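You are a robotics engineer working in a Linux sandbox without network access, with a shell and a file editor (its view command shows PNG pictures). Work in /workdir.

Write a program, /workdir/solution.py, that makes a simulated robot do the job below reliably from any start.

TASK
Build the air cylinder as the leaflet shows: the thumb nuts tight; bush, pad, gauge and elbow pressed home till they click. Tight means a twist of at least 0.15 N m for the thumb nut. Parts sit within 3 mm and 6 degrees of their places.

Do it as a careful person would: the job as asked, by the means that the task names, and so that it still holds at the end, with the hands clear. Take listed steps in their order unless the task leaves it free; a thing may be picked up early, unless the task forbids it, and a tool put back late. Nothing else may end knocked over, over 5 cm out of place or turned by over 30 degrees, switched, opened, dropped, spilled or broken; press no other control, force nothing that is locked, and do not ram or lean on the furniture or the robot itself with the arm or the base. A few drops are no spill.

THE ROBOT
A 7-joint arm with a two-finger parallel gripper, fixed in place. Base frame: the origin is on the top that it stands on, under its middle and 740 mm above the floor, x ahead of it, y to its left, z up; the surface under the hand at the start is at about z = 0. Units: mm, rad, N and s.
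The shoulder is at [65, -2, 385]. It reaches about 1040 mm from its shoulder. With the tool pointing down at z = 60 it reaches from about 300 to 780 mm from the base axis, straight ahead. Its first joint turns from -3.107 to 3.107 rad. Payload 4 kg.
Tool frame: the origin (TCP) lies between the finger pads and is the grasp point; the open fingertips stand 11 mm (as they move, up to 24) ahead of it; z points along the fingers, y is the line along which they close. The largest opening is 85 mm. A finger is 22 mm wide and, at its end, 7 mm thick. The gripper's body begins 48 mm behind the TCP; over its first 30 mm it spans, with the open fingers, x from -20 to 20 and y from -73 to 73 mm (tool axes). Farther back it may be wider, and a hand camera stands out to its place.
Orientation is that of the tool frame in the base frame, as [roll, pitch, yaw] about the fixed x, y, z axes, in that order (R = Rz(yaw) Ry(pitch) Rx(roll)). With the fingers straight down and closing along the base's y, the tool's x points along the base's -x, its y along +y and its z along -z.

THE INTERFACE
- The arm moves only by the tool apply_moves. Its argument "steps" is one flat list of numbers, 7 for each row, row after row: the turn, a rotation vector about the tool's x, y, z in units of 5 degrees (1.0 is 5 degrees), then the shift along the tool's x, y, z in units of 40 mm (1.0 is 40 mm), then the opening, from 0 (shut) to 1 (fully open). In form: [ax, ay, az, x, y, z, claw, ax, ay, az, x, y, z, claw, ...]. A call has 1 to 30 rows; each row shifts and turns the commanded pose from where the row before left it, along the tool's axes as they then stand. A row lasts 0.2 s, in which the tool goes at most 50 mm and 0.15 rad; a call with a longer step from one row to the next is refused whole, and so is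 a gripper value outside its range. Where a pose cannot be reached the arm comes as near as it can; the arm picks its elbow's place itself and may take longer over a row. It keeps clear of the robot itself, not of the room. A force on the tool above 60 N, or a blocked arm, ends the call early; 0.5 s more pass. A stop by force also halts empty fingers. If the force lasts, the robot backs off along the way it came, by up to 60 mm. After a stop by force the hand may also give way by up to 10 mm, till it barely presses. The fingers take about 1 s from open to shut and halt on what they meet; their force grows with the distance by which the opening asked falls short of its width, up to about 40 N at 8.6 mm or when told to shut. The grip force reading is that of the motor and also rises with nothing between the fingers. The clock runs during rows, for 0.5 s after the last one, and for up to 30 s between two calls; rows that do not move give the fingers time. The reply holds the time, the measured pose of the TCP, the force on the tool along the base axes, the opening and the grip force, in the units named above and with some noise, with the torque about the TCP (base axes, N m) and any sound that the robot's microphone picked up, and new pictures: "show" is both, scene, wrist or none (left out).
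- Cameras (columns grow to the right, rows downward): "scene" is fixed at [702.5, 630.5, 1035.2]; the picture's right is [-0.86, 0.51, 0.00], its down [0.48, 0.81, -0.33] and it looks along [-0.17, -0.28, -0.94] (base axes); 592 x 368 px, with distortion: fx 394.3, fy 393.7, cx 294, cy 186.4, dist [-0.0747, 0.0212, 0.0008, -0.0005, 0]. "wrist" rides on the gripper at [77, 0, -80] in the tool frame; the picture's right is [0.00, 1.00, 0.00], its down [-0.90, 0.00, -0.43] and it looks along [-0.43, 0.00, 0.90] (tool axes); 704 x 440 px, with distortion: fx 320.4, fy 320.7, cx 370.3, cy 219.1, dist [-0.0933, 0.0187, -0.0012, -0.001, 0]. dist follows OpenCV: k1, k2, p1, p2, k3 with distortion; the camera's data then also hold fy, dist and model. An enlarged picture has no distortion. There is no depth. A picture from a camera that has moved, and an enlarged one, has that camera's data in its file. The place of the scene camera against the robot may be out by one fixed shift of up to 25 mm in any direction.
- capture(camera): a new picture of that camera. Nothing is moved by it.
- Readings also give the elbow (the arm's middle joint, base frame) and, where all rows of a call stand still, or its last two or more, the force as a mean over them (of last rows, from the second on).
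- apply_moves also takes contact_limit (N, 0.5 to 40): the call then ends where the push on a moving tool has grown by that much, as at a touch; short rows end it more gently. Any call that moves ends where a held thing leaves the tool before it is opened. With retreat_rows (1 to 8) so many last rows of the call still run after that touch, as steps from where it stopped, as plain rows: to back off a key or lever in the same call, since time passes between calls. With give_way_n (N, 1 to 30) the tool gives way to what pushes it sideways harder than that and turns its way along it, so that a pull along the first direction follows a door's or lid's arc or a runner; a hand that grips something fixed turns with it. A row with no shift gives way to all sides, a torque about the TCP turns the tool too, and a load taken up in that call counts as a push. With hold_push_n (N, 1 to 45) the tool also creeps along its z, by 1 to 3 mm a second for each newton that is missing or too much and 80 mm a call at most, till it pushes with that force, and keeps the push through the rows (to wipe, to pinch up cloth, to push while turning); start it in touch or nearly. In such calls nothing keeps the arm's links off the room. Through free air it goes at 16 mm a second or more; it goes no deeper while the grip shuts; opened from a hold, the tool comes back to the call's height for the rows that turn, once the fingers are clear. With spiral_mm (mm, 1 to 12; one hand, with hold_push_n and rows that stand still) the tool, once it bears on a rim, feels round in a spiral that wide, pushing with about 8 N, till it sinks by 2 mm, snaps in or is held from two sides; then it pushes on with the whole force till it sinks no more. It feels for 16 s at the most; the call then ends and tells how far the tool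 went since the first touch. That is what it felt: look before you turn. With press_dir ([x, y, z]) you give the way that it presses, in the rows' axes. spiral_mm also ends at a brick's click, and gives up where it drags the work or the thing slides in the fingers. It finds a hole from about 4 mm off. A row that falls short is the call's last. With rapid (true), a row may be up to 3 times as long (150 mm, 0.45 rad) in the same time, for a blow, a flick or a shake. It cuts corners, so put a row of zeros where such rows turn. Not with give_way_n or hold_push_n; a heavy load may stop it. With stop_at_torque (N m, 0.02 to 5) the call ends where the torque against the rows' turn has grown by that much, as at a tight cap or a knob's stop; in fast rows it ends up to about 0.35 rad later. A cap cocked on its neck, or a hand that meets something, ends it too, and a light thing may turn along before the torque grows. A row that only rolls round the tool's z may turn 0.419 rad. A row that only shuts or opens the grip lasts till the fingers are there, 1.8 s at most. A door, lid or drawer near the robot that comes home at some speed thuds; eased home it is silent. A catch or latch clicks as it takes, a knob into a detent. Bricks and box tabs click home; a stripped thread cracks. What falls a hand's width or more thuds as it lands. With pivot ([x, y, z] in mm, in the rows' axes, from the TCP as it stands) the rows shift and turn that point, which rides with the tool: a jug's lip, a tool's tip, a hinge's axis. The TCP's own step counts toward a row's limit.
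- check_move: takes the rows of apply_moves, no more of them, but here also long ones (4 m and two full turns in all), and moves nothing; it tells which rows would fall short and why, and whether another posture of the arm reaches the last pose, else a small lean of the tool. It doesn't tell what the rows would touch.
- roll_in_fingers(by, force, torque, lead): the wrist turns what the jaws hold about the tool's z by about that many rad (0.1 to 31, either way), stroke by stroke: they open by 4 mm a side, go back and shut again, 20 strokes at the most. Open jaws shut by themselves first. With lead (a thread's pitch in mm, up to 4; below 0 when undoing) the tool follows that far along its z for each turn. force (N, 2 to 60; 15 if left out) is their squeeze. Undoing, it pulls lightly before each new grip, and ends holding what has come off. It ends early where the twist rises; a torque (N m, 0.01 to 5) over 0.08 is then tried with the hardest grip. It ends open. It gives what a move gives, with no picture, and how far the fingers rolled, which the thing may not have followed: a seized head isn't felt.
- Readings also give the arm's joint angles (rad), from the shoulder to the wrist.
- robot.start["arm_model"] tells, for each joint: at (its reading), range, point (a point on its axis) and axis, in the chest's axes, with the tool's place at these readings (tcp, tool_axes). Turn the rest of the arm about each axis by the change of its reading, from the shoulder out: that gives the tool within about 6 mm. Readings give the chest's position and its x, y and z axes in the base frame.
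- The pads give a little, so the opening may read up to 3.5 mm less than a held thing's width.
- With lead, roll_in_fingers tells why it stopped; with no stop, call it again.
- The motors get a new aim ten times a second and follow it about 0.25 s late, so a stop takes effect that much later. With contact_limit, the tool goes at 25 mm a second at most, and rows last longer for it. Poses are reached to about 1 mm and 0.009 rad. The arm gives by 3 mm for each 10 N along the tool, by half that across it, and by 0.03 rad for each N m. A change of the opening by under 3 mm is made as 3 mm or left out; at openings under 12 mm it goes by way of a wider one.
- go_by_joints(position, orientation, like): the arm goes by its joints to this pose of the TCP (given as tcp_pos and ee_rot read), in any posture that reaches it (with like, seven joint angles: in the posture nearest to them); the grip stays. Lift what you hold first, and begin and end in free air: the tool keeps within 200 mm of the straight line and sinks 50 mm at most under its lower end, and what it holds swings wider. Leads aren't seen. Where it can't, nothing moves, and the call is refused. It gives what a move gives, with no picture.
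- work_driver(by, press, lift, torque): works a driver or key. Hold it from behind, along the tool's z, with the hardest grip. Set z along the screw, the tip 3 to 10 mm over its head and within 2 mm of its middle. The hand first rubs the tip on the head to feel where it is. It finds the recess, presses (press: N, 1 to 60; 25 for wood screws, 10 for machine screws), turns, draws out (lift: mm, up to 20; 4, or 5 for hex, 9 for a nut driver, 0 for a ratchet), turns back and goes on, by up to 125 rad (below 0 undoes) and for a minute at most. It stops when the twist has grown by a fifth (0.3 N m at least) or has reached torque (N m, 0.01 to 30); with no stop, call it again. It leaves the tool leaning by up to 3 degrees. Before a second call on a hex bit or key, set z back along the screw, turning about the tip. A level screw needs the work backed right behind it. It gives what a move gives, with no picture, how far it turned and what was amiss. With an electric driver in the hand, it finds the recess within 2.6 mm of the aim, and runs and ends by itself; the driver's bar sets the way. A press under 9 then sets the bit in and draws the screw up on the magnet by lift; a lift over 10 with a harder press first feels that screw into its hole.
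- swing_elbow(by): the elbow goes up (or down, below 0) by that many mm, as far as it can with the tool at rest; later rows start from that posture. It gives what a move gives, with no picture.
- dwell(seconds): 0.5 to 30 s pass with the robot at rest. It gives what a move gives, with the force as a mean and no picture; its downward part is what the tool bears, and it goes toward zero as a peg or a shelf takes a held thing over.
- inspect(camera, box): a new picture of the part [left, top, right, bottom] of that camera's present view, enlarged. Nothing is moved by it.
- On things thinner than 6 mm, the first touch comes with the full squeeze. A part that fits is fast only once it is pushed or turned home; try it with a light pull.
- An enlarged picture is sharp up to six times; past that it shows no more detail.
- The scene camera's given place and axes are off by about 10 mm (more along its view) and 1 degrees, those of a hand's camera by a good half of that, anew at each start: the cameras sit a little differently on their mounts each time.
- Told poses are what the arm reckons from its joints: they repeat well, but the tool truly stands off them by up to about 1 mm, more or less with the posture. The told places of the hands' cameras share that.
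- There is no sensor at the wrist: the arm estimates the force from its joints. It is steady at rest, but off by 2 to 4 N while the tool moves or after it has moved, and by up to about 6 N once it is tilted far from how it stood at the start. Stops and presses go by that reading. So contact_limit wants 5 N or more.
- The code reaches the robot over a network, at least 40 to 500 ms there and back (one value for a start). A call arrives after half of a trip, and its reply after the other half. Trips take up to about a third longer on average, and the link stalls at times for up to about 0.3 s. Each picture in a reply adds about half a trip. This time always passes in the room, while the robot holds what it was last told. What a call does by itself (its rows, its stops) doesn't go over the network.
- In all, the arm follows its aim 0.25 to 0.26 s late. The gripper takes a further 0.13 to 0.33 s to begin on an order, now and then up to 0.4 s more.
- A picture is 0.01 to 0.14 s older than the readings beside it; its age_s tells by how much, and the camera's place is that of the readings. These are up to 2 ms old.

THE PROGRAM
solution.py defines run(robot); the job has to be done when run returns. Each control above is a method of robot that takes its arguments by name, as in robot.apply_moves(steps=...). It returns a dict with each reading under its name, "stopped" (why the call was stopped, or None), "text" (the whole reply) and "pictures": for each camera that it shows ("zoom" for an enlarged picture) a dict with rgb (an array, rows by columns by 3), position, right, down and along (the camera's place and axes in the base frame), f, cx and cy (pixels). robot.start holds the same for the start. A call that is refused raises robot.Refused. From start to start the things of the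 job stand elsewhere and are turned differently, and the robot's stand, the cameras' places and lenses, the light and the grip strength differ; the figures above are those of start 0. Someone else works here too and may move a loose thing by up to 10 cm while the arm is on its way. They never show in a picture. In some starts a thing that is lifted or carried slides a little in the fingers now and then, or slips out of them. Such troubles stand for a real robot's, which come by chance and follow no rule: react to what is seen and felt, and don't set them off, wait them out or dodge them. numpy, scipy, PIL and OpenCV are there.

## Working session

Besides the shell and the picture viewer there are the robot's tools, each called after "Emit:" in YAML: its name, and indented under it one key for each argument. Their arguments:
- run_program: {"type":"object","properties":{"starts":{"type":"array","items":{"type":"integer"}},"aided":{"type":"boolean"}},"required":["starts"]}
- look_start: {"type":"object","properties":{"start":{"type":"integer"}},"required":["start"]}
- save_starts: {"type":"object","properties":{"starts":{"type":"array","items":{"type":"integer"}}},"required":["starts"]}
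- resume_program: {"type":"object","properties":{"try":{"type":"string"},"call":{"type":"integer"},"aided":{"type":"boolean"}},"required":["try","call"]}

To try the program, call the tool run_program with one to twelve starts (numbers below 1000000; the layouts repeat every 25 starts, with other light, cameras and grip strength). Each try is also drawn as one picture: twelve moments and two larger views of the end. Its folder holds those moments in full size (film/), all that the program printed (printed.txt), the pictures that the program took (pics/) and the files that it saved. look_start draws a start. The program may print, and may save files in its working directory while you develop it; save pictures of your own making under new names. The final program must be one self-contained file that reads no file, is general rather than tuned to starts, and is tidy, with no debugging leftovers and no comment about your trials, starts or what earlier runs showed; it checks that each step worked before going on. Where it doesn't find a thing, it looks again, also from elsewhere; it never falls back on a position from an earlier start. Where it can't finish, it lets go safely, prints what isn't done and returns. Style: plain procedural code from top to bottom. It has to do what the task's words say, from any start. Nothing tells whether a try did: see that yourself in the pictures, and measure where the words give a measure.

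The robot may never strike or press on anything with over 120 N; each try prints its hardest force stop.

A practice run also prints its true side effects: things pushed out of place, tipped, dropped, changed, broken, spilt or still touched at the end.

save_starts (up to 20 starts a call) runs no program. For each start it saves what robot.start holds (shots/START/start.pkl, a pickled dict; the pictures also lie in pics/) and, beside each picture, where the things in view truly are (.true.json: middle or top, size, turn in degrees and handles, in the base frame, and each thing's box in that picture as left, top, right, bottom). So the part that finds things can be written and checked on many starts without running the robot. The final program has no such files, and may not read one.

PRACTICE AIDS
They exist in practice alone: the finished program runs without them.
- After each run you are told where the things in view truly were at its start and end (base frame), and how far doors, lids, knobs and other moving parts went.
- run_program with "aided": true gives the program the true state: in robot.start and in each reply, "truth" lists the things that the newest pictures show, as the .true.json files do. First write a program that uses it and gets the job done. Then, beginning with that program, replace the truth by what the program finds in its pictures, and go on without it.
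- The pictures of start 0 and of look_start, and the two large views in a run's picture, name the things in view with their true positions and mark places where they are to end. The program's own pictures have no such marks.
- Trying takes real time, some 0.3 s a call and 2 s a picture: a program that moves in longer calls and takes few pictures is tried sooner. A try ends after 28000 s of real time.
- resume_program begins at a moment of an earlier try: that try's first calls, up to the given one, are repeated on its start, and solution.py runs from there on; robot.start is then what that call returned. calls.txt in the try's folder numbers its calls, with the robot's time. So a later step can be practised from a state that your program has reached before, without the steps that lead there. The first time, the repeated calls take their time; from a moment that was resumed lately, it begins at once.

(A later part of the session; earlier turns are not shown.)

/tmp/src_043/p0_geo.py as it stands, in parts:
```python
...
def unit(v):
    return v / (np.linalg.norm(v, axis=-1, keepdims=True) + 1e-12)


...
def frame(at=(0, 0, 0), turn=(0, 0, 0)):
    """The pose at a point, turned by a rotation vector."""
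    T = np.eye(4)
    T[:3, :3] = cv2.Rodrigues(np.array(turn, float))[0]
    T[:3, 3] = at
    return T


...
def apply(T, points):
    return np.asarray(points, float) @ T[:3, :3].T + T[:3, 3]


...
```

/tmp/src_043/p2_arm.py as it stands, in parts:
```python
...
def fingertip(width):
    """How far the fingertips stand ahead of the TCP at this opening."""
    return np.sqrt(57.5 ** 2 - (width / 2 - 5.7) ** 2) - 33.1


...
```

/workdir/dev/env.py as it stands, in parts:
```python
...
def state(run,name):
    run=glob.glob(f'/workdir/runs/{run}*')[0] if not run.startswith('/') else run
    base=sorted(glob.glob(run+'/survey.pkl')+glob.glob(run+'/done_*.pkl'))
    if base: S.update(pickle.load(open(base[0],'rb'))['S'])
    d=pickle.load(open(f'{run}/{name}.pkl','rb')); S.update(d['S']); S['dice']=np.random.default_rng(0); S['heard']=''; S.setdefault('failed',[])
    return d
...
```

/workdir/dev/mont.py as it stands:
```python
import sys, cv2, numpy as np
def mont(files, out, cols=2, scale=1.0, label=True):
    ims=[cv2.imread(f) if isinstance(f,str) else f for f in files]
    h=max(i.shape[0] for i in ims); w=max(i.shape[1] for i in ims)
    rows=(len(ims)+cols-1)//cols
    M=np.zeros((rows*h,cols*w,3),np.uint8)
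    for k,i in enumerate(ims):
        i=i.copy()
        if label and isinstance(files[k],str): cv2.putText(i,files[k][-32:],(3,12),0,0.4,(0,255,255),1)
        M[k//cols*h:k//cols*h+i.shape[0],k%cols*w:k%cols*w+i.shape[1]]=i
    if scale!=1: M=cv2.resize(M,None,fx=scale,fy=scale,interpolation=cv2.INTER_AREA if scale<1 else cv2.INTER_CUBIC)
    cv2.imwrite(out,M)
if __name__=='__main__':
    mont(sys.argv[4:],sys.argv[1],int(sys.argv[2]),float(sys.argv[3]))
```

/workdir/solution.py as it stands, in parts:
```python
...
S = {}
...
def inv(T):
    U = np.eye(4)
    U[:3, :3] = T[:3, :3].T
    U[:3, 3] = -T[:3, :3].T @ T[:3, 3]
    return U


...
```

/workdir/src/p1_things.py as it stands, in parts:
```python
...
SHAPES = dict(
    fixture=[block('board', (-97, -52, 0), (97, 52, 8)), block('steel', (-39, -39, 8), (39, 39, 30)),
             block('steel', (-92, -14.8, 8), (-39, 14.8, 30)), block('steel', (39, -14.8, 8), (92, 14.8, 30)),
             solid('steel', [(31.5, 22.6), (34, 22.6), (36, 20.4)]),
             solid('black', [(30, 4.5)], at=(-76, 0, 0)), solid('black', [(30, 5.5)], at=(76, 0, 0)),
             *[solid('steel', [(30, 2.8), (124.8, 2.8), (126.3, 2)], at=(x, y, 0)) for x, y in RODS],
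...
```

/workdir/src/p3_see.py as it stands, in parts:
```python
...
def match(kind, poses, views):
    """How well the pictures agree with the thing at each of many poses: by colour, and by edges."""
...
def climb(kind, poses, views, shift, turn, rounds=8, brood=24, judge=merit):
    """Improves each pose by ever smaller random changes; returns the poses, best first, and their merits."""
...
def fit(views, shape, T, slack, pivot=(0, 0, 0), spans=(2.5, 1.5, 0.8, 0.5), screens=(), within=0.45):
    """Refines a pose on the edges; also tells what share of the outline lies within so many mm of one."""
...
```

Emit:
run_program:
  starts: [349,374,336,337,338,339,340,341,342,343,344,345]

```text
start 349: the program ran to its end; ended at 2241 s after 1096 calls; force stops 0; side effects: none; picture: runs/044_start349/film.png
truly, at the start (base frame, mm): clear barrel middle [381.0, 401.0, 35.0], turned 137.0 degrees; piston middle [151.0, 461.0, 66.0], turned -115.0 degrees; stop tube middle [256.0, 299.0, 19.0], turned -62.0 degrees; bumper ring middle [284.0, 428.0, 5.0], turned -14.0 degrees; return spring middle [381.0, 182.0, 16.0], turned -3.0 degrees; front cap middle [798.0, 248.0, 17.0], turned 79.0 degrees; thumb nut middle [699.0, 324.0, 20.0], turned 8.0 degrees; thumb nut middle [701.0, 77.0, 11.0], turned -49.0 degrees; thumb nut middle [460.0, 184.0, 11.0], turned 24.0 degrees; thumb nut middle [695.0, 428.0, 11.0], turned -96.0 degrees; guide bush middle [296.0, 247.0, 22.0], turned 126.0 degrees; rod pad middle [447.0, 76.0, 10.0], turned -81.0 degrees; small gauge middle [493.0, 342.0, 17.0], turned 61.0 degrees; port elbow middle [526.0, 441.0, 18.0], turned -49.0 degrees; solenoid coil middle [-9.0, 379.0, 22.0], turned 0.0 degrees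; solenoid coil middle [-9.0, 317.0, 22.0], turned 0.0 degrees
truly, at the end (base frame, mm): clear barrel middle [420.0, 276.0, 65.0], turned 93.0 degrees; piston middle [421.0, 276.0, 102.0], turned -146.0 degrees; front cap middle [420.0, 276.0, 111.0], turned 90.0 degrees; thumb nut middle [451.0, 308.0, 126.0], turned -34.0 degrees; thumb nut middle [389.0, 308.0, 126.0], turned -90.0 degrees; thumb nut middle [389.0, 246.0, 126.0], turned 72.0 degrees; thumb nut middle [451.0, 246.0, 126.0], turned -135.0 degrees; guide bush middle [420.0, 276.0, 125.0], turned -24.0 degrees; rod pad middle [421.0, 276.0, 168.0], turned -52.0 degrees; small gauge middle [344.0, 277.0, 37.0], turned 153.0 degrees; port elbow middle [496.0, 271.0, 39.0], turned 0.0 degrees; nut board middle [642.0, 287.0, 11.0], turned 0.0 degrees; air cylinder leaflet middle [419.0, 589.0, 133.0], turned 1.0 degrees; piston board middle [213.0, 241.0, 14.0], turned 12.0 degrees
The air cylinder is built.

start 374: the program ran to its end; ended at 2145 s after 1052 calls; force stops 0; side effects: none; picture: runs/044_start374/film.png
truly, at the start (base frame, mm): clear barrel middle [381.0, 401.0, 35.0], turned 137.0 degrees; piston middle [151.0, 461.0, 66.0], turned -115.0 degrees; stop tube middle [256.0, 299.0, 19.0], turned -62.0 degrees; bumper ring middle [284.0, 428.0, 5.0], turned -14.0 degrees; return spring middle [381.0, 182.0, 16.0], turned -3.0 degrees; front cap middle [798.0, 248.0, 17.0], turned 79.0 degrees; thumb nut middle [699.0, 324.0, 20.0], turned 8.0 degrees; thumb nut middle [701.0, 77.0, 11.0], turned -49.0 degrees; thumb nut middle [460.0, 184.0, 11.0], turned 24.0 degrees; thumb nut middle [695.0, 428.0, 11.0], turned -96.0 degrees; guide bush middle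 [296.0, 247.0, 22.0], turned 126.0 degrees; rod pad middle [447.0, 76.0, 10.0], turned -81.0 degrees; small gauge middle [493.0, 342.0, 17.0], turned 61.0 degrees; port elbow middle [526.0, 441.0, 18.0], turned -49.0 degrees; air cylinder leaflet middle [419.0, 589.0, 133.0], turned 1.0 degrees; piston board middle [213.0, 241.0, 14.0], turned 12.0 degrees
truly, at the end (base frame, mm): clear barrel middle [420.0, 277.0, 65.0], turned 62.0 degrees; piston middle [420.0, 278.0, 102.0], turned -139.0 degrees; front cap middle [419.0, 278.0, 111.0], turned 90.0 degrees; thumb nut middle [451.0, 308.0, 126.0], turned -40.0 degrees; thumb nut middle [389.0, 308.0, 126.0], turned -78.0 degrees; thumb nut middle [389.0, 246.0, 126.0], turned 72.0 degrees; thumb nut middle [451.0, 246.0, 126.0], turned -152.0 degrees; guide bush middle [419.0, 278.0, 125.0], turned -24.0 degrees; rod pad middle [420.0, 278.0, 168.0], turned -53.0 degrees; small gauge middle [344.0, 277.0, 37.0], turned 152.0 degrees; port elbow middle [496.0, 271.0, 39.0], turned -2.0 degrees; nut board middle [642.0, 287.0, 11.0], turned 0.0 degrees; air cylinder leaflet middle [419.0, 589.0, 133.0], turned 1.0 degrees; piston board middle [213.0, 241.0, 14.0], turned 12.0 degrees
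The air cylinder is built.

start 336: the program ran to its end; ended at 2335 s after 990 calls; force stops 0; side effects: none; picture: runs/044_start336/film.png
truly, at the start (base frame, mm): clear barrel middle [137.0, 543.0, 35.0], turned 41.0 degrees; piston middle [227.0, 147.0, 75.0], turned -45.0 degrees; stop tube middle [295.0, 441.0, 10.0], turned 65.0 degrees; bumper ring middle [197.0, 377.0, 10.0], turned -165.0 degrees; return spring middle [501.0, 316.0, 30.0], turned -11.0 degrees; front cap middle [563.0, 12.0, 17.0], turned -106.0 degrees; thumb nut middle [382.0, 120.0, 11.0], turned 180.0 degrees; thumb nut middle [673.0, 233.0, 20.0], turned -54.0 degrees; thumb nut middle [665.0, 277.0, 20.0], turned 165.0 degrees; thumb nut middle [451.0, 440.0, 11.0], turned 92.0 degrees; guide bush middle [495.0, 177.0, 13.0], turned -174.0 degrees; rod pad middle [506.0, 104.0, 10.0], turned 67.0 degrees; small gauge middle [394.0, 164.0, 17.0], turned -57.0 degrees; port elbow middle [774.0, 268.0, 9.0], turned 178.0 degrees; solenoid coil middle [-9.0, 379.0, 22.0], turned 0.0 degrees; solenoid coil middle [-9.0, 317.0, 22.0], turned 0.0 degrees
truly, at the end (base frame, mm): clear barrel middle [420.0, 277.0, 65.0], turned -124.0 degrees; piston middle [420.0, 277.0, 102.0], turned -116.0 degrees; front cap middle [420.0, 277.0, 111.0], turned -90.0 degrees; thumb nut middle [389.0, 308.0, 126.0], turned -66.0 degrees; thumb nut middle [451.0, 246.0, 126.0], turned 77.0 degrees; thumb nut middle [451.0, 308.0, 126.0], turned -160.0 degrees; guide bush middle [420.0, 277.0, 125.0], turned -173.0 degrees; rod pad middle [420.0, 277.0, 168.0], turned 98.0 degrees; small gauge middle [344.0, 277.0, 37.0], turned 157.0 degrees; port elbow middle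 [496.0, 271.0, 39.0], turned 0.0 degrees; nut board middle [633.0, 299.0, 11.0], turned 2.0 degrees; air cylinder leaflet middle [411.0, 582.0, 133.0], turned 0.0 degrees; piston board middle [199.0, 249.0, 14.0], turned 5.0 degrees
The air cylinder is built.

start 337: the program ran to its end; ended at 2074 s after 933 calls; force stops 0; side effects: none; picture: runs/044_start337/film.png
truly, at the start (base frame, mm): clear barrel middle [285.0, 251.0, 44.0], turned 75.0 degrees; piston middle [469.0, 188.0, 66.0], turned -151.0 degrees; stop tube middle [176.0, 381.0, 19.0], turned -76.0 degrees; bumper ring middle [543.0, 434.0, 5.0], turned -35.0 degrees; return spring middle [239.0, 380.0, 31.0], turned 78.0 degrees; front cap middle [733.0, 73.0, 17.0], turned -75.0 degrees; thumb nut middle [564.0, 327.0, 19.0], turned 132.0 degrees; thumb nut middle [582.0, 121.0, 11.0], turned -174.0 degrees; thumb nut middle [642.0, 280.0, 11.0], turned 10.0 degrees; thumb nut middle [606.0, 402.0, 11.0], turned 152.0 degrees; guide bush middle [473.0, 385.0, 13.0], turned 172.0 degrees; rod pad middle [601.0, 231.0, 18.0], turned 131.0 degrees; small gauge middle [873.0, 284.0, 17.0], turned -57.0 degrees; port elbow middle [781.0, 295.0, 18.0], turned -154.0 degrees; piston board middle [263.0, 285.0, 14.0], turned 13.0 degrees; air cylinder leaflet middle [512.0, 573.0, 133.0], turned 1.0 degrees
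truly, at the end (base frame, mm): clear barrel middle [520.0, 278.0, 65.0], turned 30.0 degrees; piston middle [521.0, 277.0, 102.0], turned -153.0 degrees; front cap middle [521.0, 278.0, 111.0], turned -90.0 degrees; thumb nut middle [489.0, 308.0, 126.0], turned 64.0 degrees; thumb nut middle [551.0, 246.0, 126.0], turned 132.0 degrees; thumb nut middle [489.0, 246.0, 126.0], turned 23.0 degrees; thumb nut middle [551.0, 308.0, 126.0], turned 111.0 degrees; guide bush middle [521.0, 278.0, 125.0], turned 163.0 degrees; rod pad middle [521.0, 277.0, 168.0], turned -135.0 degrees; small gauge middle [444.0, 277.0, 37.0], turned -117.0 degrees; port elbow middle [596.0, 272.0, 39.0], turned 1.0 degrees; nut board middle [742.0, 287.0, 11.0], turned 0.0 degrees; air cylinder leaflet middle [512.0, 573.0, 133.0], turned 1.0 degrees; piston board middle [263.0, 285.0, 14.0], turned 13.0 degrees
The air cylinder is built.

start 338: the program ran to its end; ended at 2021 s after 992 calls; force stops 0; side effects: none; picture: runs/044_start338/film.png
truly, at the start (base frame, mm): clear barrel middle [65.0, -256.0, 35.0], turned 12.0 degrees; piston middle [465.0, -154.0, 66.0], turned -105.0 degrees; stop tube middle [376.0, -407.0, 10.0], turned -166.0 degrees; bumper ring middle [424.0, -375.0, 5.0], turned -2.0 degrees; return spring middle [156.0, -470.0, 22.0], turned 35.0 degrees; front cap middle [339.0, -605.0, 26.0], turned -32.0 degrees; thumb nut middle [179.0, -555.0, 11.0], turned -67.0 degrees; thumb nut middle [269.0, -826.0, 11.0], turned -170.0 degrees; thumb nut middle [382.0, -473.0, 11.0], turned -82.0 degrees; thumb nut middle [126.0, -719.0, 11.0], turned -166.0 degrees; guide bush middle [167.0, -411.0, 13.0], turned -87.0 degrees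; rod pad middle [147.0, -819.0, 10.0], turned 77.0 degrees; small gauge middle [401.0, -744.0, 26.0], turned 38.0 degrees; port elbow middle [242.0, -409.0, 17.0], turned -115.0 degrees; piston board middle [287.0, -248.0, 14.0], turned -90.0 degrees; air cylinder leaflet middle [576.0, -449.0, 133.0], turned -92.0 degrees
truly, at the end (base frame, mm): clear barrel middle [278.0, -470.0, 65.0], turned 12.0 degrees; piston middle [278.0, -471.0, 102.0], turned -149.0 degrees; front cap middle [278.0, -470.0, 111.0], turned 0.0 degrees; thumb nut middle [308.0, -501.0, 126.0], turned -86.0 degrees; thumb nut middle [308.0, -439.0, 126.0], turned -79.0 degrees; thumb nut middle [246.0, -439.0, 126.0], turned -165.0 degrees; thumb nut middle [246.0, -501.0, 126.0], turned 109.0 degrees; guide bush middle [278.0, -471.0, 125.0], turned -103.0 degrees; rod pad middle [278.0, -471.0, 168.0], turned 136.0 degrees; small gauge middle [277.0, -394.0, 37.0], turned 8.0 degrees; port elbow middle [272.0, -546.0, 39.0], turned -91.0 degrees; nut board middle [287.0, -692.0, 11.0], turned -90.0 degrees; air cylinder leaflet middle [576.0, -449.0, 133.0], turned -92.0 degrees; piston board middle [287.0, -248.0, 14.0], turned -90.0 degrees
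Trying again: the nut slipped out of the fingers.
Trying again: the elbow slipped out of the fingers.
Trying again: the elbow was not brought into its seat.
The air cylinder is built.

start 339: the program ran to its end; ended at 2208 s after 967 calls; force stops 0; side effects: none; picture: runs/044_start339/film.png
truly, at the start (base frame, mm): clear barrel middle [387.0, -59.0, 44.0], turned -127.0 degrees; piston middle [457.0, 173.0, 14.0], turned 19.0 degrees; stop tube middle [573.0, 21.0, 10.0], turned 76.0 degrees; bumper ring middle [518.0, -69.0, 10.0], turned -170.0 degrees; return spring middle [370.0, -233.0, 22.0], turned 138.0 degrees; front cap middle [747.0, -254.0, 26.0], turned 64.0 degrees; thumb nut middle [579.0, -322.0, 11.0], turned -16.0 degrees; thumb nut middle [691.0, -146.0, 11.0], turned 42.0 degrees; thumb nut middle [612.0, -28.0, 11.0], turned -80.0 degrees; thumb nut middle [621.0, -96.0, 11.0], turned 118.0 degrees; guide bush middle [490.0, -214.0, 13.0], turned 3.0 degrees; rod pad middle [418.0, -320.0, 10.0], turned 156.0 degrees; small gauge middle [848.0, -314.0, 17.0], turned 146.0 degrees; port elbow middle [654.0, -67.0, 9.0], turned -88.0 degrees; piston board middle [347.0, -32.0, 14.0], turned -35.0 degrees; air cylinder leaflet middle [798.0, 44.0, 133.0], turned -45.0 degrees
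truly, at the end (base frame, mm): clear barrel middle [563.0, -172.0, 65.0], turned -158.0 degrees; piston middle [563.0, -172.0, 102.0], turned -98.0 degrees; front cap middle [563.0, -172.0, 111.0], turned 45.0 degrees; thumb nut middle [607.0, -172.0, 126.0], turned -37.0 degrees; thumb nut middle [520.0, -172.0, 126.0], turned 10.0 degrees; thumb nut middle [564.0, -216.0, 126.0], turned -126.0 degrees; thumb nut middle [564.0, -128.0, 126.0], turned 13.0 degrees; guide bush middle [563.0, -172.0, 125.0], turned 63.0 degrees; rod pad middle [563.0, -172.0, 168.0], turned -174.0 degrees; small gauge middle [510.0, -118.0, 37.0], turned 116.0 degrees; port elbow middle [614.0, -229.0, 39.0], turned -45.0 degrees; nut board middle [714.0, -378.0, 11.0], turned -51.0 degrees; air cylinder leaflet middle [798.0, 44.0, 133.0], turned -45.0 degrees; piston board middle [347.0, -32.0, 14.0], turned -35.0 degrees
The air cylinder is built.

start 340: the program ran to its end; ended at 1908 s after 903 calls; force stops 0; side effects: none; picture: runs/044_start340/film.png
truly, at the start (base frame, mm): clear barrel middle [820.0, -40.0, 35.0], turned 69.0 degrees; piston middle [573.0, 42.0, 66.0], turned 19.0 degrees; stop tube middle [639.0, 0.0, 10.0], turned -2.0 degrees; bumper ring middle [462.0, 290.0, 5.0], turned -56.0 degrees; return spring middle [698.0, 104.0, 31.0], turned 156.0 degrees; front cap middle [446.0, 64.0, 17.0], turned -180.0 degrees; thumb nut middle [399.0, 272.0, 11.0], turned -179.0 degrees; thumb nut middle [604.0, 334.0, 11.0], turned 171.0 degrees; thumb nut middle [620.0, 264.0, 11.0], turned 86.0 degrees; thumb nut middle [424.0, 182.0, 11.0], turned 36.0 degrees; guide bush middle [690.0, 335.0, 13.0], turned 65.0 degrees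; rod pad middle [388.0, 405.0, 10.0], turned -125.0 degrees; small gauge middle [526.0, 110.0, 17.0], turned -15.0 degrees; port elbow middle [215.0, -1.0, 17.0], turned 69.0 degrees; nut board middle [305.0, 101.0, 11.0], turned 180.0 degrees; air cylinder leaflet middle [530.0, -133.0, 133.0], turned 180.0 degrees
truly, at the end (base frame, mm): front cap middle [531.0, 173.0, 111.0], turned 180.0 degrees; thumb nut middle [499.0, 204.0, 126.0], turned 93.0 degrees; thumb nut middle [561.0, 142.0, 126.0], turned 115.0 degrees; thumb nut middle [499.0, 142.0, 126.0], turned 40.0 degrees; thumb nut middle [561.0, 204.0, 126.0], turned -123.0 degrees; guide bush middle [531.0, 173.0, 125.0], turned -75.0 degrees; rod pad middle [531.0, 173.0, 168.0], turned -156.0 degrees; small gauge middle [606.0, 173.0, 37.0], turned 91.0 degrees; port elbow middle [454.0, 178.0, 39.0], turned -180.0 degrees; nut board middle [305.0, 101.0, 11.0], turned 180.0 degrees; air cylinder leaflet middle [530.0, -133.0, 133.0], turned 180.0 degrees; piston board middle [785.0, 164.0, 14.0], turned 180.0 degrees
Trying again: the bush slipped out of the fingers.
The air cylinder is built.

start 341: the program ran to its end; ended at 1827 s after 918 calls; force stops 0; side effects: none; picture: runs/044_start341/film.png
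truly, at the start (base frame, mm): clear barrel middle [83.0, 281.0, 40.0], turned 92.0 degrees; piston middle [313.0, 51.0, 66.0], turned 42.0 degrees; stop tube middle [242.0, 448.0, 10.0], turned -129.0 degrees; bumper ring middle [324.0, 421.0, 5.0], turned -31.0 degrees; return spring middle [391.0, 136.0, 22.0], turned 130.0 degrees; front cap middle [400.0, 409.0, 17.0], turned 90.0 degrees; thumb nut middle [489.0, 443.0, 11.0], turned -125.0 degrees; thumb nut middle [592.0, 229.0, 20.0], turned -11.0 degrees; thumb nut middle [533.0, 178.0, 11.0], turned -47.0 degrees; thumb nut middle [656.0, 455.0, 11.0], turned -65.0 degrees; guide bush middle [479.0, 308.0, 21.0], turned 5.0 degrees; rod pad middle [769.0, 215.0, 10.0], turned 174.0 degrees; small gauge middle [762.0, 403.0, 17.0], turned -143.0 degrees; port elbow middle [599.0, 286.0, 18.0], turned -19.0 degrees; piston board middle [198.0, 287.0, 14.0], turned 0.0 degrees; air cylinder leaflet middle [441.0, 597.0, 133.0], turned 0.0 degrees
truly, at the end (base frame, mm): clear barrel middle [420.0, 277.0, 65.0], turned 137.0 degrees; piston middle [421.0, 276.0, 102.0], turned 82.0 degrees; front cap middle [420.0, 276.0, 111.0], turned 90.0 degrees; thumb nut middle [451.0, 246.0, 126.0], turned -101.0 degrees; thumb nut middle [451.0, 308.0, 126.0], turned -33.0 degrees; thumb nut middle [389.0, 246.0, 126.0], turned -54.0 degrees; thumb nut middle [389.0, 308.0, 126.0], turned 102.0 degrees; guide bush middle [420.0, 276.0, 125.0], turned 53.0 degrees; rod pad middle [421.0, 276.0, 168.0], turned -158.0 degrees; small gauge middle [344.0, 277.0, 37.0], turned 158.0 degrees; port elbow middle [496.0, 271.0, 39.0], turned 0.0 degrees; nut board middle [642.0, 287.0, 11.0], turned 0.0 degrees; air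 cylinder leaflet middle [441.0, 597.0, 133.0], turned 0.0 degrees; piston board middle [198.0, 287.0, 14.0], turned 0.0 degrees
Trying again: the nut slipped out of the fingers.
The air cylinder is built.

start 342: the program ran to its end; ended at 2102 s after 903 calls; force stops 0; side effects: none; picture: runs/044_start342/film.png
truly, at the start (base frame, mm): clear barrel middle [306.0, 210.0, 41.0], turned -50.0 degrees; piston middle [136.0, 476.0, 66.0], turned -47.0 degrees; stop tube middle [513.0, 151.0, 10.0], turned 68.0 degrees; bumper ring middle [474.0, 244.0, 13.0], turned -29.0 degrees; return spring middle [84.0, 379.0, 22.0], turned 163.0 degrees; front cap middle [524.0, 357.0, 18.0], turned -5.0 degrees; thumb nut middle [495.0, 434.0, 11.0], turned -11.0 degrees; thumb nut middle [425.0, 367.0, 11.0], turned 112.0 degrees; thumb nut middle [385.0, 225.0, 19.0], turned 62.0 degrees; thumb nut middle [689.0, 430.0, 11.0], turned -111.0 degrees; guide bush middle [277.0, 354.0, 22.0], turned -15.0 degrees; rod pad middle [441.0, 162.0, 10.0], turned 164.0 degrees; small gauge middle [683.0, 375.0, 26.0], turned -64.0 degrees; port elbow middle [748.0, 391.0, 9.0], turned 9.0 degrees; air cylinder leaflet middle [416.0, 585.0, 133.0], turned 1.0 degrees; nut board middle [671.0, 258.0, 11.0], turned -11.0 degrees
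truly, at the end (base frame, mm): clear barrel middle [421.0, 277.0, 65.0], turned -49.0 degrees; piston middle [421.0, 277.0, 102.0], turned -92.0 degrees; front cap middle [421.0, 277.0, 111.0], turned 0.0 degrees; thumb nut middle [451.0, 246.0, 126.0], turned -44.0 degrees; thumb nut middle [451.0, 308.0, 126.0], turned 56.0 degrees; thumb nut middle [389.0, 246.0, 126.0], turned -79.0 degrees; thumb nut middle [389.0, 308.0, 126.0], turned 167.0 degrees; guide bush middle [421.0, 277.0, 125.0], turned 0.0 degrees; rod pad middle [421.0, 277.0, 168.0], turned 178.0 degrees; small gauge middle [344.0, 277.0, 37.0], turned -33.0 degrees; port elbow middle [496.0, 271.0, 39.0], turned -2.0 degrees; nut board middle [671.0, 258.0, 11.0], turned -11.0 degrees; air cylinder leaflet middle [416.0, 585.0, 133.0], turned 1.0 degrees; piston board middle [198.0, 287.0, 14.0], turned 0.0 degrees
The air cylinder is built.

start 343: the program ran to its end; ended at 2723 s after 1391 calls; force stops 0; side effects: none; picture: runs/044_start343/film.png
truly, at the start (base frame, mm): clear barrel middle [375.0, 391.0, 40.0], turned -82.0 degrees; piston middle [306.0, 81.0, 66.0], turned 172.0 degrees; stop tube middle [570.0, 409.0, 10.0], turned 0.0 degrees; bumper ring middle [499.0, 284.0, 10.0], turned 22.0 degrees; return spring middle [547.0, 46.0, 22.0], turned 113.0 degrees; front cap middle [665.0, 351.0, 17.0], turned -24.0 degrees; thumb nut middle [751.0, 48.0, 11.0], turned 123.0 degrees; thumb nut middle [538.0, 109.0, 11.0], turned -18.0 degrees; thumb nut middle [699.0, 68.0, 11.0], turned 79.0 degrees; thumb nut middle [566.0, 341.0, 11.0], turned 21.0 degrees; guide bush middle [479.0, 358.0, 13.0], turned 111.0 degrees; rod pad middle [774.0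, 275.0, 19.0], turned -99.0 degrees; small gauge middle [833.0, 56.0, 17.0], turned -64.0 degrees; port elbow middle [866.0, 397.0, 9.0], turned 22.0 degrees; piston board middle [318.0, 250.0, 14.0], turned -1.0 degrees
truly, at the end (base frame, mm): clear barrel middle [570.0, 227.0, 65.0], turned 158.0 degrees; piston middle [571.0, 228.0, 102.0], turned -172.0 degrees; front cap middle [570.0, 228.0, 111.0], turned 0.0 degrees; thumb nut middle [539.0, 258.0, 126.0], turned 91.0 degrees; thumb nut middle [601.0, 258.0, 126.0], turned -14.0 degrees; thumb nut middle [601.0, 196.0, 126.0], turned 158.0 degrees; thumb nut middle [539.0, 196.0, 126.0], turned -56.0 degrees; guide bush middle [571.0, 228.0, 125.0], turned 80.0 degrees; rod pad middle [571.0, 228.0, 168.0], turned -95.0 degrees; small gauge middle [494.0, 227.0, 37.0], turned -95.0 degrees; port elbow middle [646.0, 221.0, 39.0], turned 0.0 degrees; nut board middle [828.0, 258.0, 11.0], turned -4.0 degrees; air cylinder leaflet middle [553.0, 536.0, 133.0], turned 0.0 degrees; piston board middle [318.0, 250.0, 14.0], turned -1.0 degrees
Trying again: the nut slipped out of the fingers.
Trying again: the nut did not run down.
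Trying again: the nut slipped out of the fingers.
Trying again: the elbow slipped out of the fingers.
The air cylinder is built.

start 344: the program ran to its end; ended at 1997 s after 951 calls; force stops 0; side effects: none; picture: runs/044_start344/film.png
truly, at the start (base frame, mm): clear barrel middle [348.0, 91.0, 44.0], turned 85.0 degrees; piston middle [482.0, 306.0, 66.0], turned -65.0 degrees; stop tube middle [315.0, 478.0, 10.0], turned -147.0 degrees; bumper ring middle [583.0, 317.0, 5.0], turned 12.0 degrees; return spring middle [554.0, 61.0, 22.0], turned 95.0 degrees; front cap middle [697.0, 275.0, 26.0], turned -76.0 degrees; thumb nut middle [881.0, 66.0, 11.0], turned 79.0 degrees; thumb nut middle [564.0, 116.0, 11.0], turned -134.0 degrees; thumb nut middle [476.0, 101.0, 11.0], turned -173.0 degrees; thumb nut middle [821.0, 354.0, 20.0], turned -136.0 degrees; guide bush middle [656.0, 182.0, 21.0], turned -129.0 degrees; rod pad middle [596.0, 371.0, 10.0], turned 131.0 degrees; small gauge middle [713.0, 105.0, 17.0], turned -70.0 degrees; port elbow middle [508.0, 198.0, 17.0], turned 33.0 degrees; piston board middle [319.0, 190.0, 14.0], turned 11.0 degrees; bronze silencer middle [155.0, 147.0, 29.0], turned 0.0 degrees
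truly, at the end (base frame, mm): clear barrel middle [570.0, 226.0, 65.0], turned 70.0 degrees; piston middle [571.0, 227.0, 102.0], turned -65.0 degrees; front cap middle [570.0, 226.0, 111.0], turned -90.0 degrees; thumb nut middle [539.0, 258.0, 126.0], turned 31.0 degrees; thumb nut middle [539.0, 196.0, 126.0], turned -109.0 degrees; thumb nut middle [601.0, 258.0, 126.0], turned 172.0 degrees; thumb nut middle [601.0, 196.0, 126.0], turned 148.0 degrees; guide bush middle [571.0, 227.0, 125.0], turned -57.0 degrees; rod pad middle [571.0, 227.0, 168.0], turned -140.0 degrees; small gauge middle [494.0, 227.0, 37.0], turned -132.0 degrees; port elbow middle [646.0, 221.0, 39.0], turned 0.0 degrees; nut board middle [792.0, 237.0, 11.0], turned 0.0 degrees; air cylinder leaflet middle [570.0, 532.0, 133.0], turned 0.0 degrees; piston board middle [319.0, 190.0, 14.0], turned 11.0 degrees
The air cylinder is built.

start 345: the program ran to its end; ended at 1840 s after 944 calls; force stops 0; side effects: none; picture: runs/044_start345/film.png
truly, at the start (base frame, mm): clear barrel middle [243.0, 279.0, 44.0], turned 52.0 degrees; piston middle [414.0, 430.0, 66.0], turned -118.0 degrees; stop tube middle [385.0, 101.0, 19.0], turned -96.0 degrees; bumper ring middle [605.0, 374.0, 5.0], turned 122.0 degrees; return spring middle [201.0, 388.0, 22.0], turned -123.0 degrees; front cap middle [749.0, 288.0, 27.0], turned 64.0 degrees; thumb nut middle [610.0, 163.0, 11.0], turned -17.0 degrees; thumb nut middle [557.0, 161.0, 11.0], turned -77.0 degrees; thumb nut middle [499.0, 165.0, 11.0], turned -133.0 degrees; thumb nut middle [807.0, 459.0, 11.0], turned -16.0 degrees; guide bush middle [222.0, 458.0, 13.0], turned -101.0 degrees; rod pad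 middle [508.0, 415.0, 10.0], turned -44.0 degrees; small gauge middle [616.0, 439.0, 17.0], turned 83.0 degrees; port elbow middle [659.0, 111.0, 9.0], turned 60.0 degrees; piston board middle [317.0, 203.0, 14.0], turned 19.0 degrees
truly, at the end (base frame, mm): clear barrel middle [521.0, 277.0, 65.0], turned -7.0 degrees; piston middle [521.0, 277.0, 102.0], turned 4.0 degrees; front cap middle [521.0, 276.0, 111.0], turned 90.0 degrees; thumb nut middle [551.0, 246.0, 126.0], turned -53.0 degrees; thumb nut middle [551.0, 308.0, 126.0], turned -93.0 degrees; thumb nut middle [489.0, 246.0, 126.0], turned -99.0 degrees; thumb nut middle [489.0, 308.0, 126.0], turned -92.0 degrees; guide bush middle [521.0, 276.0, 125.0], turned -176.0 degrees; rod pad middle [521.0, 277.0, 168.0], turned -28.0 degrees; small gauge middle [444.0, 277.0, 37.0], turned -52.0 degrees; port elbow middle [596.0, 271.0, 39.0], turned -1.0 degrees; nut board middle [742.0, 287.0, 11.0], turned 0.0 degrees; air cylinder leaflet middle [551.0, 590.0, 133.0], turned 1.0 degrees; piston board middle [317.0, 203.0, 14.0], turned 19.0 degrees
Trying again: the nut slipped out of the fingers.
The air cylinder is built.
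```

```bash
cd /workdir; grep "check nut" runs/044_start336/log.txt; echo; grep -n -B14 -A14 "did not run down" runs/044_start343/log.txt | cut -c1-210 | head -70; echo; grep -n -B22 -A6 "not brought into" runs/044_start338/log.txt | cut -c1-220
```

```text
[358 932s] check nut 2 1.66 [0.1 0.  0.8] [-0.1  0.4 -2.6]
[422 1121s] check nut 2 1.80 [-0.2  0.3  0.4] [ 0.1  0.3 -1.2]
[469 1279s] check nut 2 1.74 [0.  0.2 0.1] [ 0.2  0.3 -2.1]
[515 1431s] check nut 2 1.69 [0.1 0.1 0.6] [-0.1  0.3 -2.9]

160-[387 811s] TROUBLE the nut slipped out of the fingers
161-[391 819s] locate nut 40.50 [-0.25]
162-[395 825s] locate nut 170 [1.1, 1.03, -0.32]
163-[395 825s]   at 1.31 [673.5 140.5   5.4] tilt 65.32 low -0.33 moved [-24.1  76.8   9.7]
164-[399 834s] locate nut 40.50 [1.73, 1.08, 0.98, 0.9]
165-[399 834s]   at 1.73 [672.9 140.1   5.6] tilt 64.20 low 0.01 moved [-0.8 -0.6  0.4]
166-[399 834s] plan seat 3.99 22.20 [4, 60] 89.30
167-[401 841s] pick nut agree 0.88 merit 0.66 shift [ 0.2  0.1 -0.1] open 36.20
168-[404 845s] gripped 21.60 of 22.20 off [ 0.4  0.2 -0.4] 33.30
169-[411 855s] load nut 0.78 0.76 shift [ 4.4  1.  -5.9] turn [-0.   1.2  0.1] w 21.60
170-[414 858s] lined [ 0.1 -0.9  0.2] F [-1.5 -0.2  0.4]
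171-[415 860s] lowered to 116.34 of 116 off [0.  0.6] F [-1.5 -0.7  4.7]
172-[425 882s] stroke 3.37 [602.5 196.9 157.8] 21.90 [ 2.3 -2.3 -0.4] [ 0.8  1.   0.9  1.4 -0.8  1.2 -0.8]
173-[426 890s] stroke 3.37 [602.1 198.3 155.3] 19.20 [ 0.6 -0.7  0.9] [ 0.8  1.1  1.   1.4 -0.9  1.2 -0.8]
174:[429 893s] TROUBLE the nut did not run down
175-[434 902s] locate nut 40.50 [-0.07]
176-[438 906s] locate nut 170 [1.73, 0.92, -0.12]
177-[438 906s]   at 1.73 [688.   68.4  21. ] tilt 177.17 low -0.00 moved [  86.2 -129.1    9. ]
178-[442 913s] locate nut 40.50 [2.06, 2.03, 1.1, 1.06]
179-[442 913s]   at 2.06 [688.1  69.4  21. ] tilt 179.21 low -0.00 moved [0.1 1.  0.1]
180-[442 913s] plan bench 5.04 22.20 [60, 30] -0.80
181-[444 920s] pick nut agree 0.92 merit 0.80 shift [ 0.2 -0.3  0.1] open 36.20
182-[447 924s] gripped 21.90 of 22.20 off [-0.7  0.5 -0.5] 33.00
183-[452 935s] load nut 0.91 0.91 shift [-0.3  0.4  1. ] turn [ 0.  -1.4 -0. ] w 21.90
184-[461 948s] locate nut 40.50 [1.72, 1.72, 1.31, 1.25]
185-[461 948s]   at 1.72 [464.9  29.7  10.9] tilt 89.96 low -0.18 moved [-2.3  0.1 -3.6]
186-[461 948s] plan bench 4.20 22.20 [30, 60] -173.64
187-[463 953s] pick nut agree 0.91 merit 0.74 shift [-0.2  0.2  0.1] open 36.20
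188-[466 957s] gripped 21.90 of 22.20 off [0.3 0.7 0.1] 33.10

326-[870 1768s] pressed [-0.3 -1.1 -1.9] tcp_pos: [276.9, -400.0, 79.3] mean force: [-4.77, 5.94, 37.14] torque: [0.54, 0.26, 0.05] grip_width: 0.0 finger_force: 33.3 heard: snap
327-[876 1779s] check gauge 2 1.83 [0.2 0.1 0.9] [0.2 0.1 0.7]
328-[880 1785s] locate elbow 48.50 [1.59, 1.59, 0.71, 0.69]
329-[880 1785s]   at 1.59 [  30.7 -536.6   11.4] tilt 94.24 low 1.00 moved [ 1.5 -0.1  0.5]
330-[880 1785s] plan bench 2.25 37.00 [16, 16] 116.12
331-[882 1796s] pick elbow agree 0.85 merit 0.62 shift [-0.3 -0.  -0.1] open 51.00
332-[885 1801s] gripped 36.90 of 37.00 off [ 0.2  0.3 -0.6] 43.30
333-[888 1804s]   < apply_moves stopped in row 1: the held thing left the tool; the commanded pose is now the measured one q [-1.4  0.9  0.2  1.8  0.2  0.3  2.4] F [ 0.3 -0.6  0.6] | joints allow a turn about the tool's 
334-[889 1808s] TROUBLE the elbow slipped out of the fingers
335-[893 1816s] locate elbow 48.50 [1.01, 1.0, 0.68, 0.57]
336-[897 1826s] locate elbow 48.50 [1.61, 0.92, 0.79, 0.65]
337-[897 1826s]   at 1.61 [  65.8 -605.4   11.1] tilt 93.55 low 1.07 moved [ 19.4 -50.8  11.2]
338-[901 1833s] locate elbow 48.50 [1.68, 1.68, 1.05, 1.01]
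339-[901 1833s]   at 1.68 [  66.2 -605.7   11.1] tilt 93.61 low 1.03 moved [ 0.4 -0.2 -0. ]
340-[901 1833s] plan port 7.50 27.20 [34, 60] -77.39
341-[904 1844s] pick elbow agree 0.83 merit 0.51 shift [ 0.1 -0.1 -0.2] open 41.20
342-[907 1849s] gripped 27.40 of 27.20 off [ 0.2 -0.1 -0.3] 42.50
343-[910 1854s]     no route
344-[910 1854s]     no route
345-[910 1854s]     no route
346-[910 1854s]     no route
347-[911 1861s]     no route
348:[911 1861s] TROUBLE the elbow was not brought into its seat
349-[913 1866s] load elbow 0.62 0.62 shift [-1.2  0.1  1.5] turn [ 0.3 -0.5 -0.3] w 27.40
350-[919 1873s]     no route
351-[919 1873s]     no route
352-[919 1873s]     no route
353-[919 1873s]     no route
354-[919 1873s]     no route
```

View /workdir/runs/044_start336/film.png

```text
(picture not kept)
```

```bash
cd /workdir; cat dev/k1.py | head -30; python3 dev/k1.py 044_start343:load411; grep -h -A0 "lowered to" runs/04[0-4]*/log.txt | grep "of 116" | awk '{print int($5)}' | sort -n | uniq -c; sed -n 349,400p runs/044_start338/log.txt | cut -c1-200 | grep -v "no route"
```

```text
exec(open('/workdir/dev/env.py').read())
rows=[]
for a in sys.argv[1:]:
    run,name=a.split(':')
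    d=state(run,name); v=d['views'][0]; kind=d['kind']
    own=dict(v,tool=np.eye(4)); g=d['grip']; T=d['found']
    c=apply(g,Z*height(kind)/2)
    rows.append(np.hstack([crop(own,[],c,46,420),crop(own,[(SHAPES[kind],g)],c,46,420,1.0),crop(own,[(SHAPES[kind],T)],c,46,420,1.0)]))
cv2.imwrite('/tmp/p.png',np.vstack(rows))
      1 116
      7 120
     57 121
    103 122
     35 123
     17 124
     12 125
      5 126
      3 127
[913 1866s] load elbow 0.62 0.62 shift [-1.2  0.1  1.5] turn [ 0.3 -0.5 -0.3] w 27.40
[920 1887s]   < go_by_joints None q [-1.4  0.4 -0.   1.4  0.   1.3 -1.3] F [ 0.1 -1.1 -0.1] | 
[924 1894s] locate elbow 48.50 [1.65, 1.65, 0.85, 0.82]
[924 1894s]   at 1.65 [  65.8 -603.3   11.8] tilt 94.04 low 1.48 moved [0.6 2.6 0.8]
[924 1894s] plan port 8.05 27.20 [49, 45] -75.14
[926 1902s] pick elbow agree 0.79 merit 0.39 shift [-0.2 -0.2 -0.2] open 41.20
[929 1906s] gripped 27.40 of 27.20 off [ 0.2 -0.2  0.5] 42.40
[937 1923s] load elbow 0.74 0.78 shift [-0.8  0.   1.4] turn [ 0.  -0.8  0. ] w 27.40
[939 1926s] lined [ 0.2 -0.2  0.3] F [-0.5 -0.8 -0.2]
[940 1928s] lowered to 20.54 of 20 off [ 0.  -0.4] F [ 1.4 -2.3  0.6]
[947 1938s] locate elbow 48.50 [1.73, 1.73, 1.01, 0.77]
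[947 1938s]   at 1.73 [ 277.3 -544.5   22.3] tilt 0.65 low 22.26 moved [0.  1.1 0.8]
[947 1938s] plan front None None [] 123.44
[953 1955s] swivelled 10 [ 0.3 -0.1  1.6] [-1.   0.3  0.1]
[959 1964s] locate elbow 48.50 [1.65, 0.98, 0.82, 0.79]
[959 1964s]   at 1.65 [ 277.4 -544.9   22.4] tilt 0.30 low 22.41 moved [ 0.2 -0.4  0.2]
[959 1964s] plan seat 2.21 27.20 [15, 15] -4.89
[961 1970s] pick elbow agree 0.80 merit 0.61 shift [ 0.3  0.5 -0.1] open 41.20
[964 1975s] gripped 27.00 of 27.20 off [-0.1 -0.2 -0.5] 43.00
[971 1982s] load elbow 0.71 0.67 shift [-0.4  0.   0.2] turn [ 0.   1.3 -0. ] w 27.00
[972 1984s] lined [ 0.2  0.3 -0. ] F [ 0.8 -0.5  0. ]
[973 1985s] lowered to 27.54 of 20 off [0.1 0.5] F [-0.4  0.4  0.7]
[974 1990s]   < apply_moves stopped in row 3: it sank and bears again, or is held from two sides; the commanded pose is now the measured one q [-1.2  1.2  0.1  0.9 -0.2  1.3 -0.2] F [0.1 0.9 1.8] | me
[974 1990s] spiral to 20.15 off [-0.3  0.9] tcp_pos: [271.3, -551.2, 69.6] mean force: [-0.95, 2.65, 7.37] torque: [-0.05, 0.12, -0.08] grip_width: 27.0 finger_force: 42.6 the tool went since the firs
[981 1999s] check elbow 2 1.66 [ 0.4  0.3 -1.1] [ 0.1  0.2 -0.9]
[984 2009s] touch [ 0.2 -0.2  0.3] [ 0.6 -1.5  1.2] room 3.57 slant 0.00
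[985 2012s] pressed [ 0.7 -1.4 -1.1] tcp_pos: [277.8, -545.3, 81.2] mean force: [-4.89, 11.71, 36.17] torque: [0.45, 0.31, -0.16] grip_width: 0.0 finger_force: 32.6 heard: snap
[991 2021s] check elbow 2 1.68 [0.1 0.5 0.7] [-0.1  0.2 -1.1]
[991 2021s] end real 2692.90 cpu 147.83
```

View /tmp/p.png

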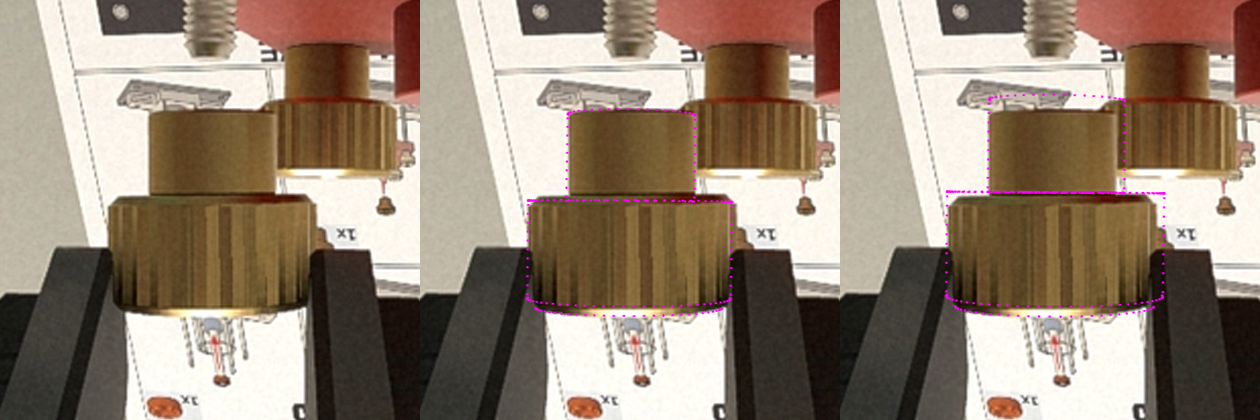

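```bash
cd /workdir; cat > /tmp/t.py <<'E'
exec(open('/workdir/dev/env.py').read())
d=state('044_start343','load411'); view=d['views'][0]; kind='nut'; grip=d['grip']
own = dict(view, tool=np.eye(4), width=S['width']); own.pop('coarse',None)
slack = (1, 0.2, 2, 0.004, 0.05, 0.004)
pivot = apply(inv(grip), Z * (fingertip(S['width']) - 6)); centre=apply(grip,pivot)
first = fit([own], SHAPES[kind], grip, slack, pivot)
print('first',first[1],apply(first[0],pivot)-centre, view['scale'])
for rep in range(3):
    guess = climb(kind, np.array([grip] * 8), [own], (3, 0.3, 4), (0.01, 0.15, 0.01), 12)[0][0]
    second = fit([own], SHAPES[kind], guess, slack, pivot); print('second',second[1],apply(second[0],pivot)-centre)
    ray = unit(centre - S['mount'][:3, 3])
    seeds = [frame(centre - nearer * ray, tilt * Y) @ frame(-centre) @ T for T, nearer, tilt in itertools.product((first[0],second[0]), (0, 5), (0, -0.1, 0.1))]
    for T in [grip]+seeds+[d['found']]:
        U,a=fit([own], SHAPES[kind], T, slack, pivot, (0.7, 0.45, 0.3), within=0.2)
        print('  %.2f'%a,apply(U,pivot)-centre,'merit',np.array(match(kind,U[None],[own])).ravel())
E
python3 /tmp/t.py; ls dev/k*.py; head -40 dev/k3.py
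```

```text
first 0.7826621 [ 1.46  0.33 -1.43] 4.49063398067538
second 0.81989175 [ 0.04 -0.1   0.55]
  0.54 [ 0.01  0.13 -0.26] merit [1.4  0.25]
  0.56 [ 1.78  0.41 -1.9 ] merit [1.35 0.31]
  0.48 [ 1.58  0.32 -1.92] merit [1.48 0.22]
  0.56 [ 1.49  0.46 -1.99] merit [1.32 0.27]
  0.66 [ 4.4   0.95 -5.94] merit [1.15 0.26]
  0.43 [ 5.34  0.5  -7.94] merit [1.26 0.17]
  0.39 [ 3.73  0.45 -4.59] merit [1.23 0.21]
  0.56 [ 0.01 -0.12  0.48] merit [1.42 0.31]
  0.55 [ 0.46 -0.07 -1.02] merit [1.51 0.29]
  0.53 [ 0.79  0.09 -0.52] merit [1.33 0.3 ]
  0.52 [ 2.    0.2  -2.08] merit [1.35 0.32]
  0.50 [ 1.78  0.1  -2.1 ] merit [1.49 0.19]
  0.52 [ 1.53  0.2  -1.89] merit [1.33 0.29]
  0.65 [ 4.55  1.02 -6.19] merit [1.13 0.26]
second 0.8239461 [0.37 0.04 0.31]
  0.54 [ 0.01  0.13 -0.26] merit [1.4  0.25]
  0.56 [ 1.78  0.41 -1.9 ] merit [1.35 0.31]
  0.48 [ 1.58  0.32 -1.92] merit [1.48 0.22]
  0.56 [ 1.49  0.46 -1.99] merit [1.32 0.27]
  0.66 [ 4.4   0.95 -5.94] merit [1.15 0.26]
  0.43 [ 5.34  0.5  -7.94] merit [1.26 0.17]
  0.39 [ 3.73  0.45 -4.59] merit [1.23 0.21]
  0.55 [0.03 0.03 0.54] merit [1.41 0.31]
  0.54 [ 0.46  0.07 -0.97] merit [1.49 0.28]
  0.54 [ 1.12  0.26 -1.2 ] merit [1.33 0.3 ]
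  0.54 [ 3.94  0.19 -5.11] merit [1.11 0.26]
  0.55 [ 2.24  0.28 -2.06] merit [1.24 0.25]
  0.34 [ 2.18  0.25 -1.02] merit [1.27 0.19]
  0.65 [ 4.55  1.02 -6.19] merit [1.13 0.26]
second 0.8081892 [ 0.31 -0.27 -0.03]
  0.54 [ 0.01  0.13 -0.26] merit [1.4  0.25]
  0.56 [ 1.78  0.41 -1.9 ] merit [1.35 0.31]
  0.48 [ 1.58  0.32 -1.92] merit [1.48 0.22]
  0.56 [ 1.49  0.46 -1.99] merit [1.32 0.27]
  0.66 [ 4.4   0.95 -5.94] merit [1.15 0.26]
  0.43 [ 5.34  0.5  -7.94] merit [1.26 0.17]
  0.39 [ 3.73  0.45 -4.59] merit [1.23 0.21]
  0.54 [ 0.2  -0.32 -0.03] merit [1.44 0.3 ]
  0.56 [ 0.37 -0.29 -0.87] merit [1.49 0.3 ]
  0.51 [ 0.32 -0.2   0.39] merit [1.33 0.29]
  0.50 [ 4.28 -0.19 -5.39] merit [1.11 0.26]
  0.44 [ 2.17 -0.09 -2.55] merit [1.42 0.18]
  0.50 [ 1.8  -0.09 -2.29] merit [1.31 0.29]
  0.65 [ 4.55  1.02 -6.19] merit [1.13 0.26]
dev/k1.py
dev/k2.py
dev/k3.py
dev/k4.py
dev/k5.py
dev/k6.py
dev/k7.py
dev/k8.py
dev/k9.py
exec(open('/workdir/dev/env.py').read())
import re
from multiprocessing import Pool
cv2.setNumThreads(1)
def job(f):
    run,name=os.path.dirname(f),os.path.basename(f)[:-4]
    d=pickle.load(open(f,'rb'))
    if d['kind']!='elbow': return None
    d=state(run,name); v=d['views'][0]; kind=d['kind']; grip=d['grip']
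    if abs(S['width']-27.2)>1.5: return None
    pivot = apply(inv(grip), Z * (fingertip(S['width']) - 6)); c=apply(grip,pivot); out=[]
    for narrow,sx in ((0,1),(3,1),(5,1),(3,0.15),(5,0.15)):
        own=dict(v,tool=np.eye(4),width=v['width']-narrow)
        slack = (sx, 0.2, 2, 0.004, 0.05, 0.004)
        first = fit([own], SHAPES[kind], grip, slack, pivot)
        guess = climb(kind, np.array([grip] * 8), [own], (3, 0.3, 4), (0.01, 0.15, 0.01), 12)[0][0]
        second = fit([own], SHAPES[kind], guess, slack, pivot)
        T=closest_fit(own,kind,grip,(first[0],second[0]),slack,pivot)
        out.append([*(apply(T,pivot)-c),np.degrees(turn_of(T@inv(grip)))[1],(inv(d['found'])@T)[2,3]])
    L=[l for l in open(run+'/log.txt').read().split('\n') if '<' not in l[:22]]
    i=[k for k,l in enumerate(L) if l.startswith(f'[{name[4:]} ') and 'load' in l][0]
    m=[re.search(r'(?:lowered|spiral) to ([\d.]+)',l) for l in L[i+1:i+4]]
    m=[float(x[1]) for x in m if x]
    return run[-3:]+name,np.array(out),m[-1] if m else np.nan
fs=sorted(glob.glob('/workdir/runs/03[6-9]*/load*.pkl')+glob.glob('/workdir/runs/04*/load*.pkl'))
with Pool(2) as p: out=[o for o in p.map(job,fs,4) if o]
A=np.array([o[1] for o in out]); lv=np.array([o[2] for o in out]); k=lv<24
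print(len(A),k.sum())
for j in range(A.shape[1]): print(j,'mean',A[:,j,:4].mean(0),'sd',A[:,j,:4].std(0),'level',np.round([(lv+A[:,j,4])[k].mean(),(lv+A[:,j,4])[k].std()],2))
for o in out:
    if abs(o[1][:,0]).max()>1.8: print(o[0],o[2],*[np.round(r[[0,2,3]],1) for r in o[1]])
```

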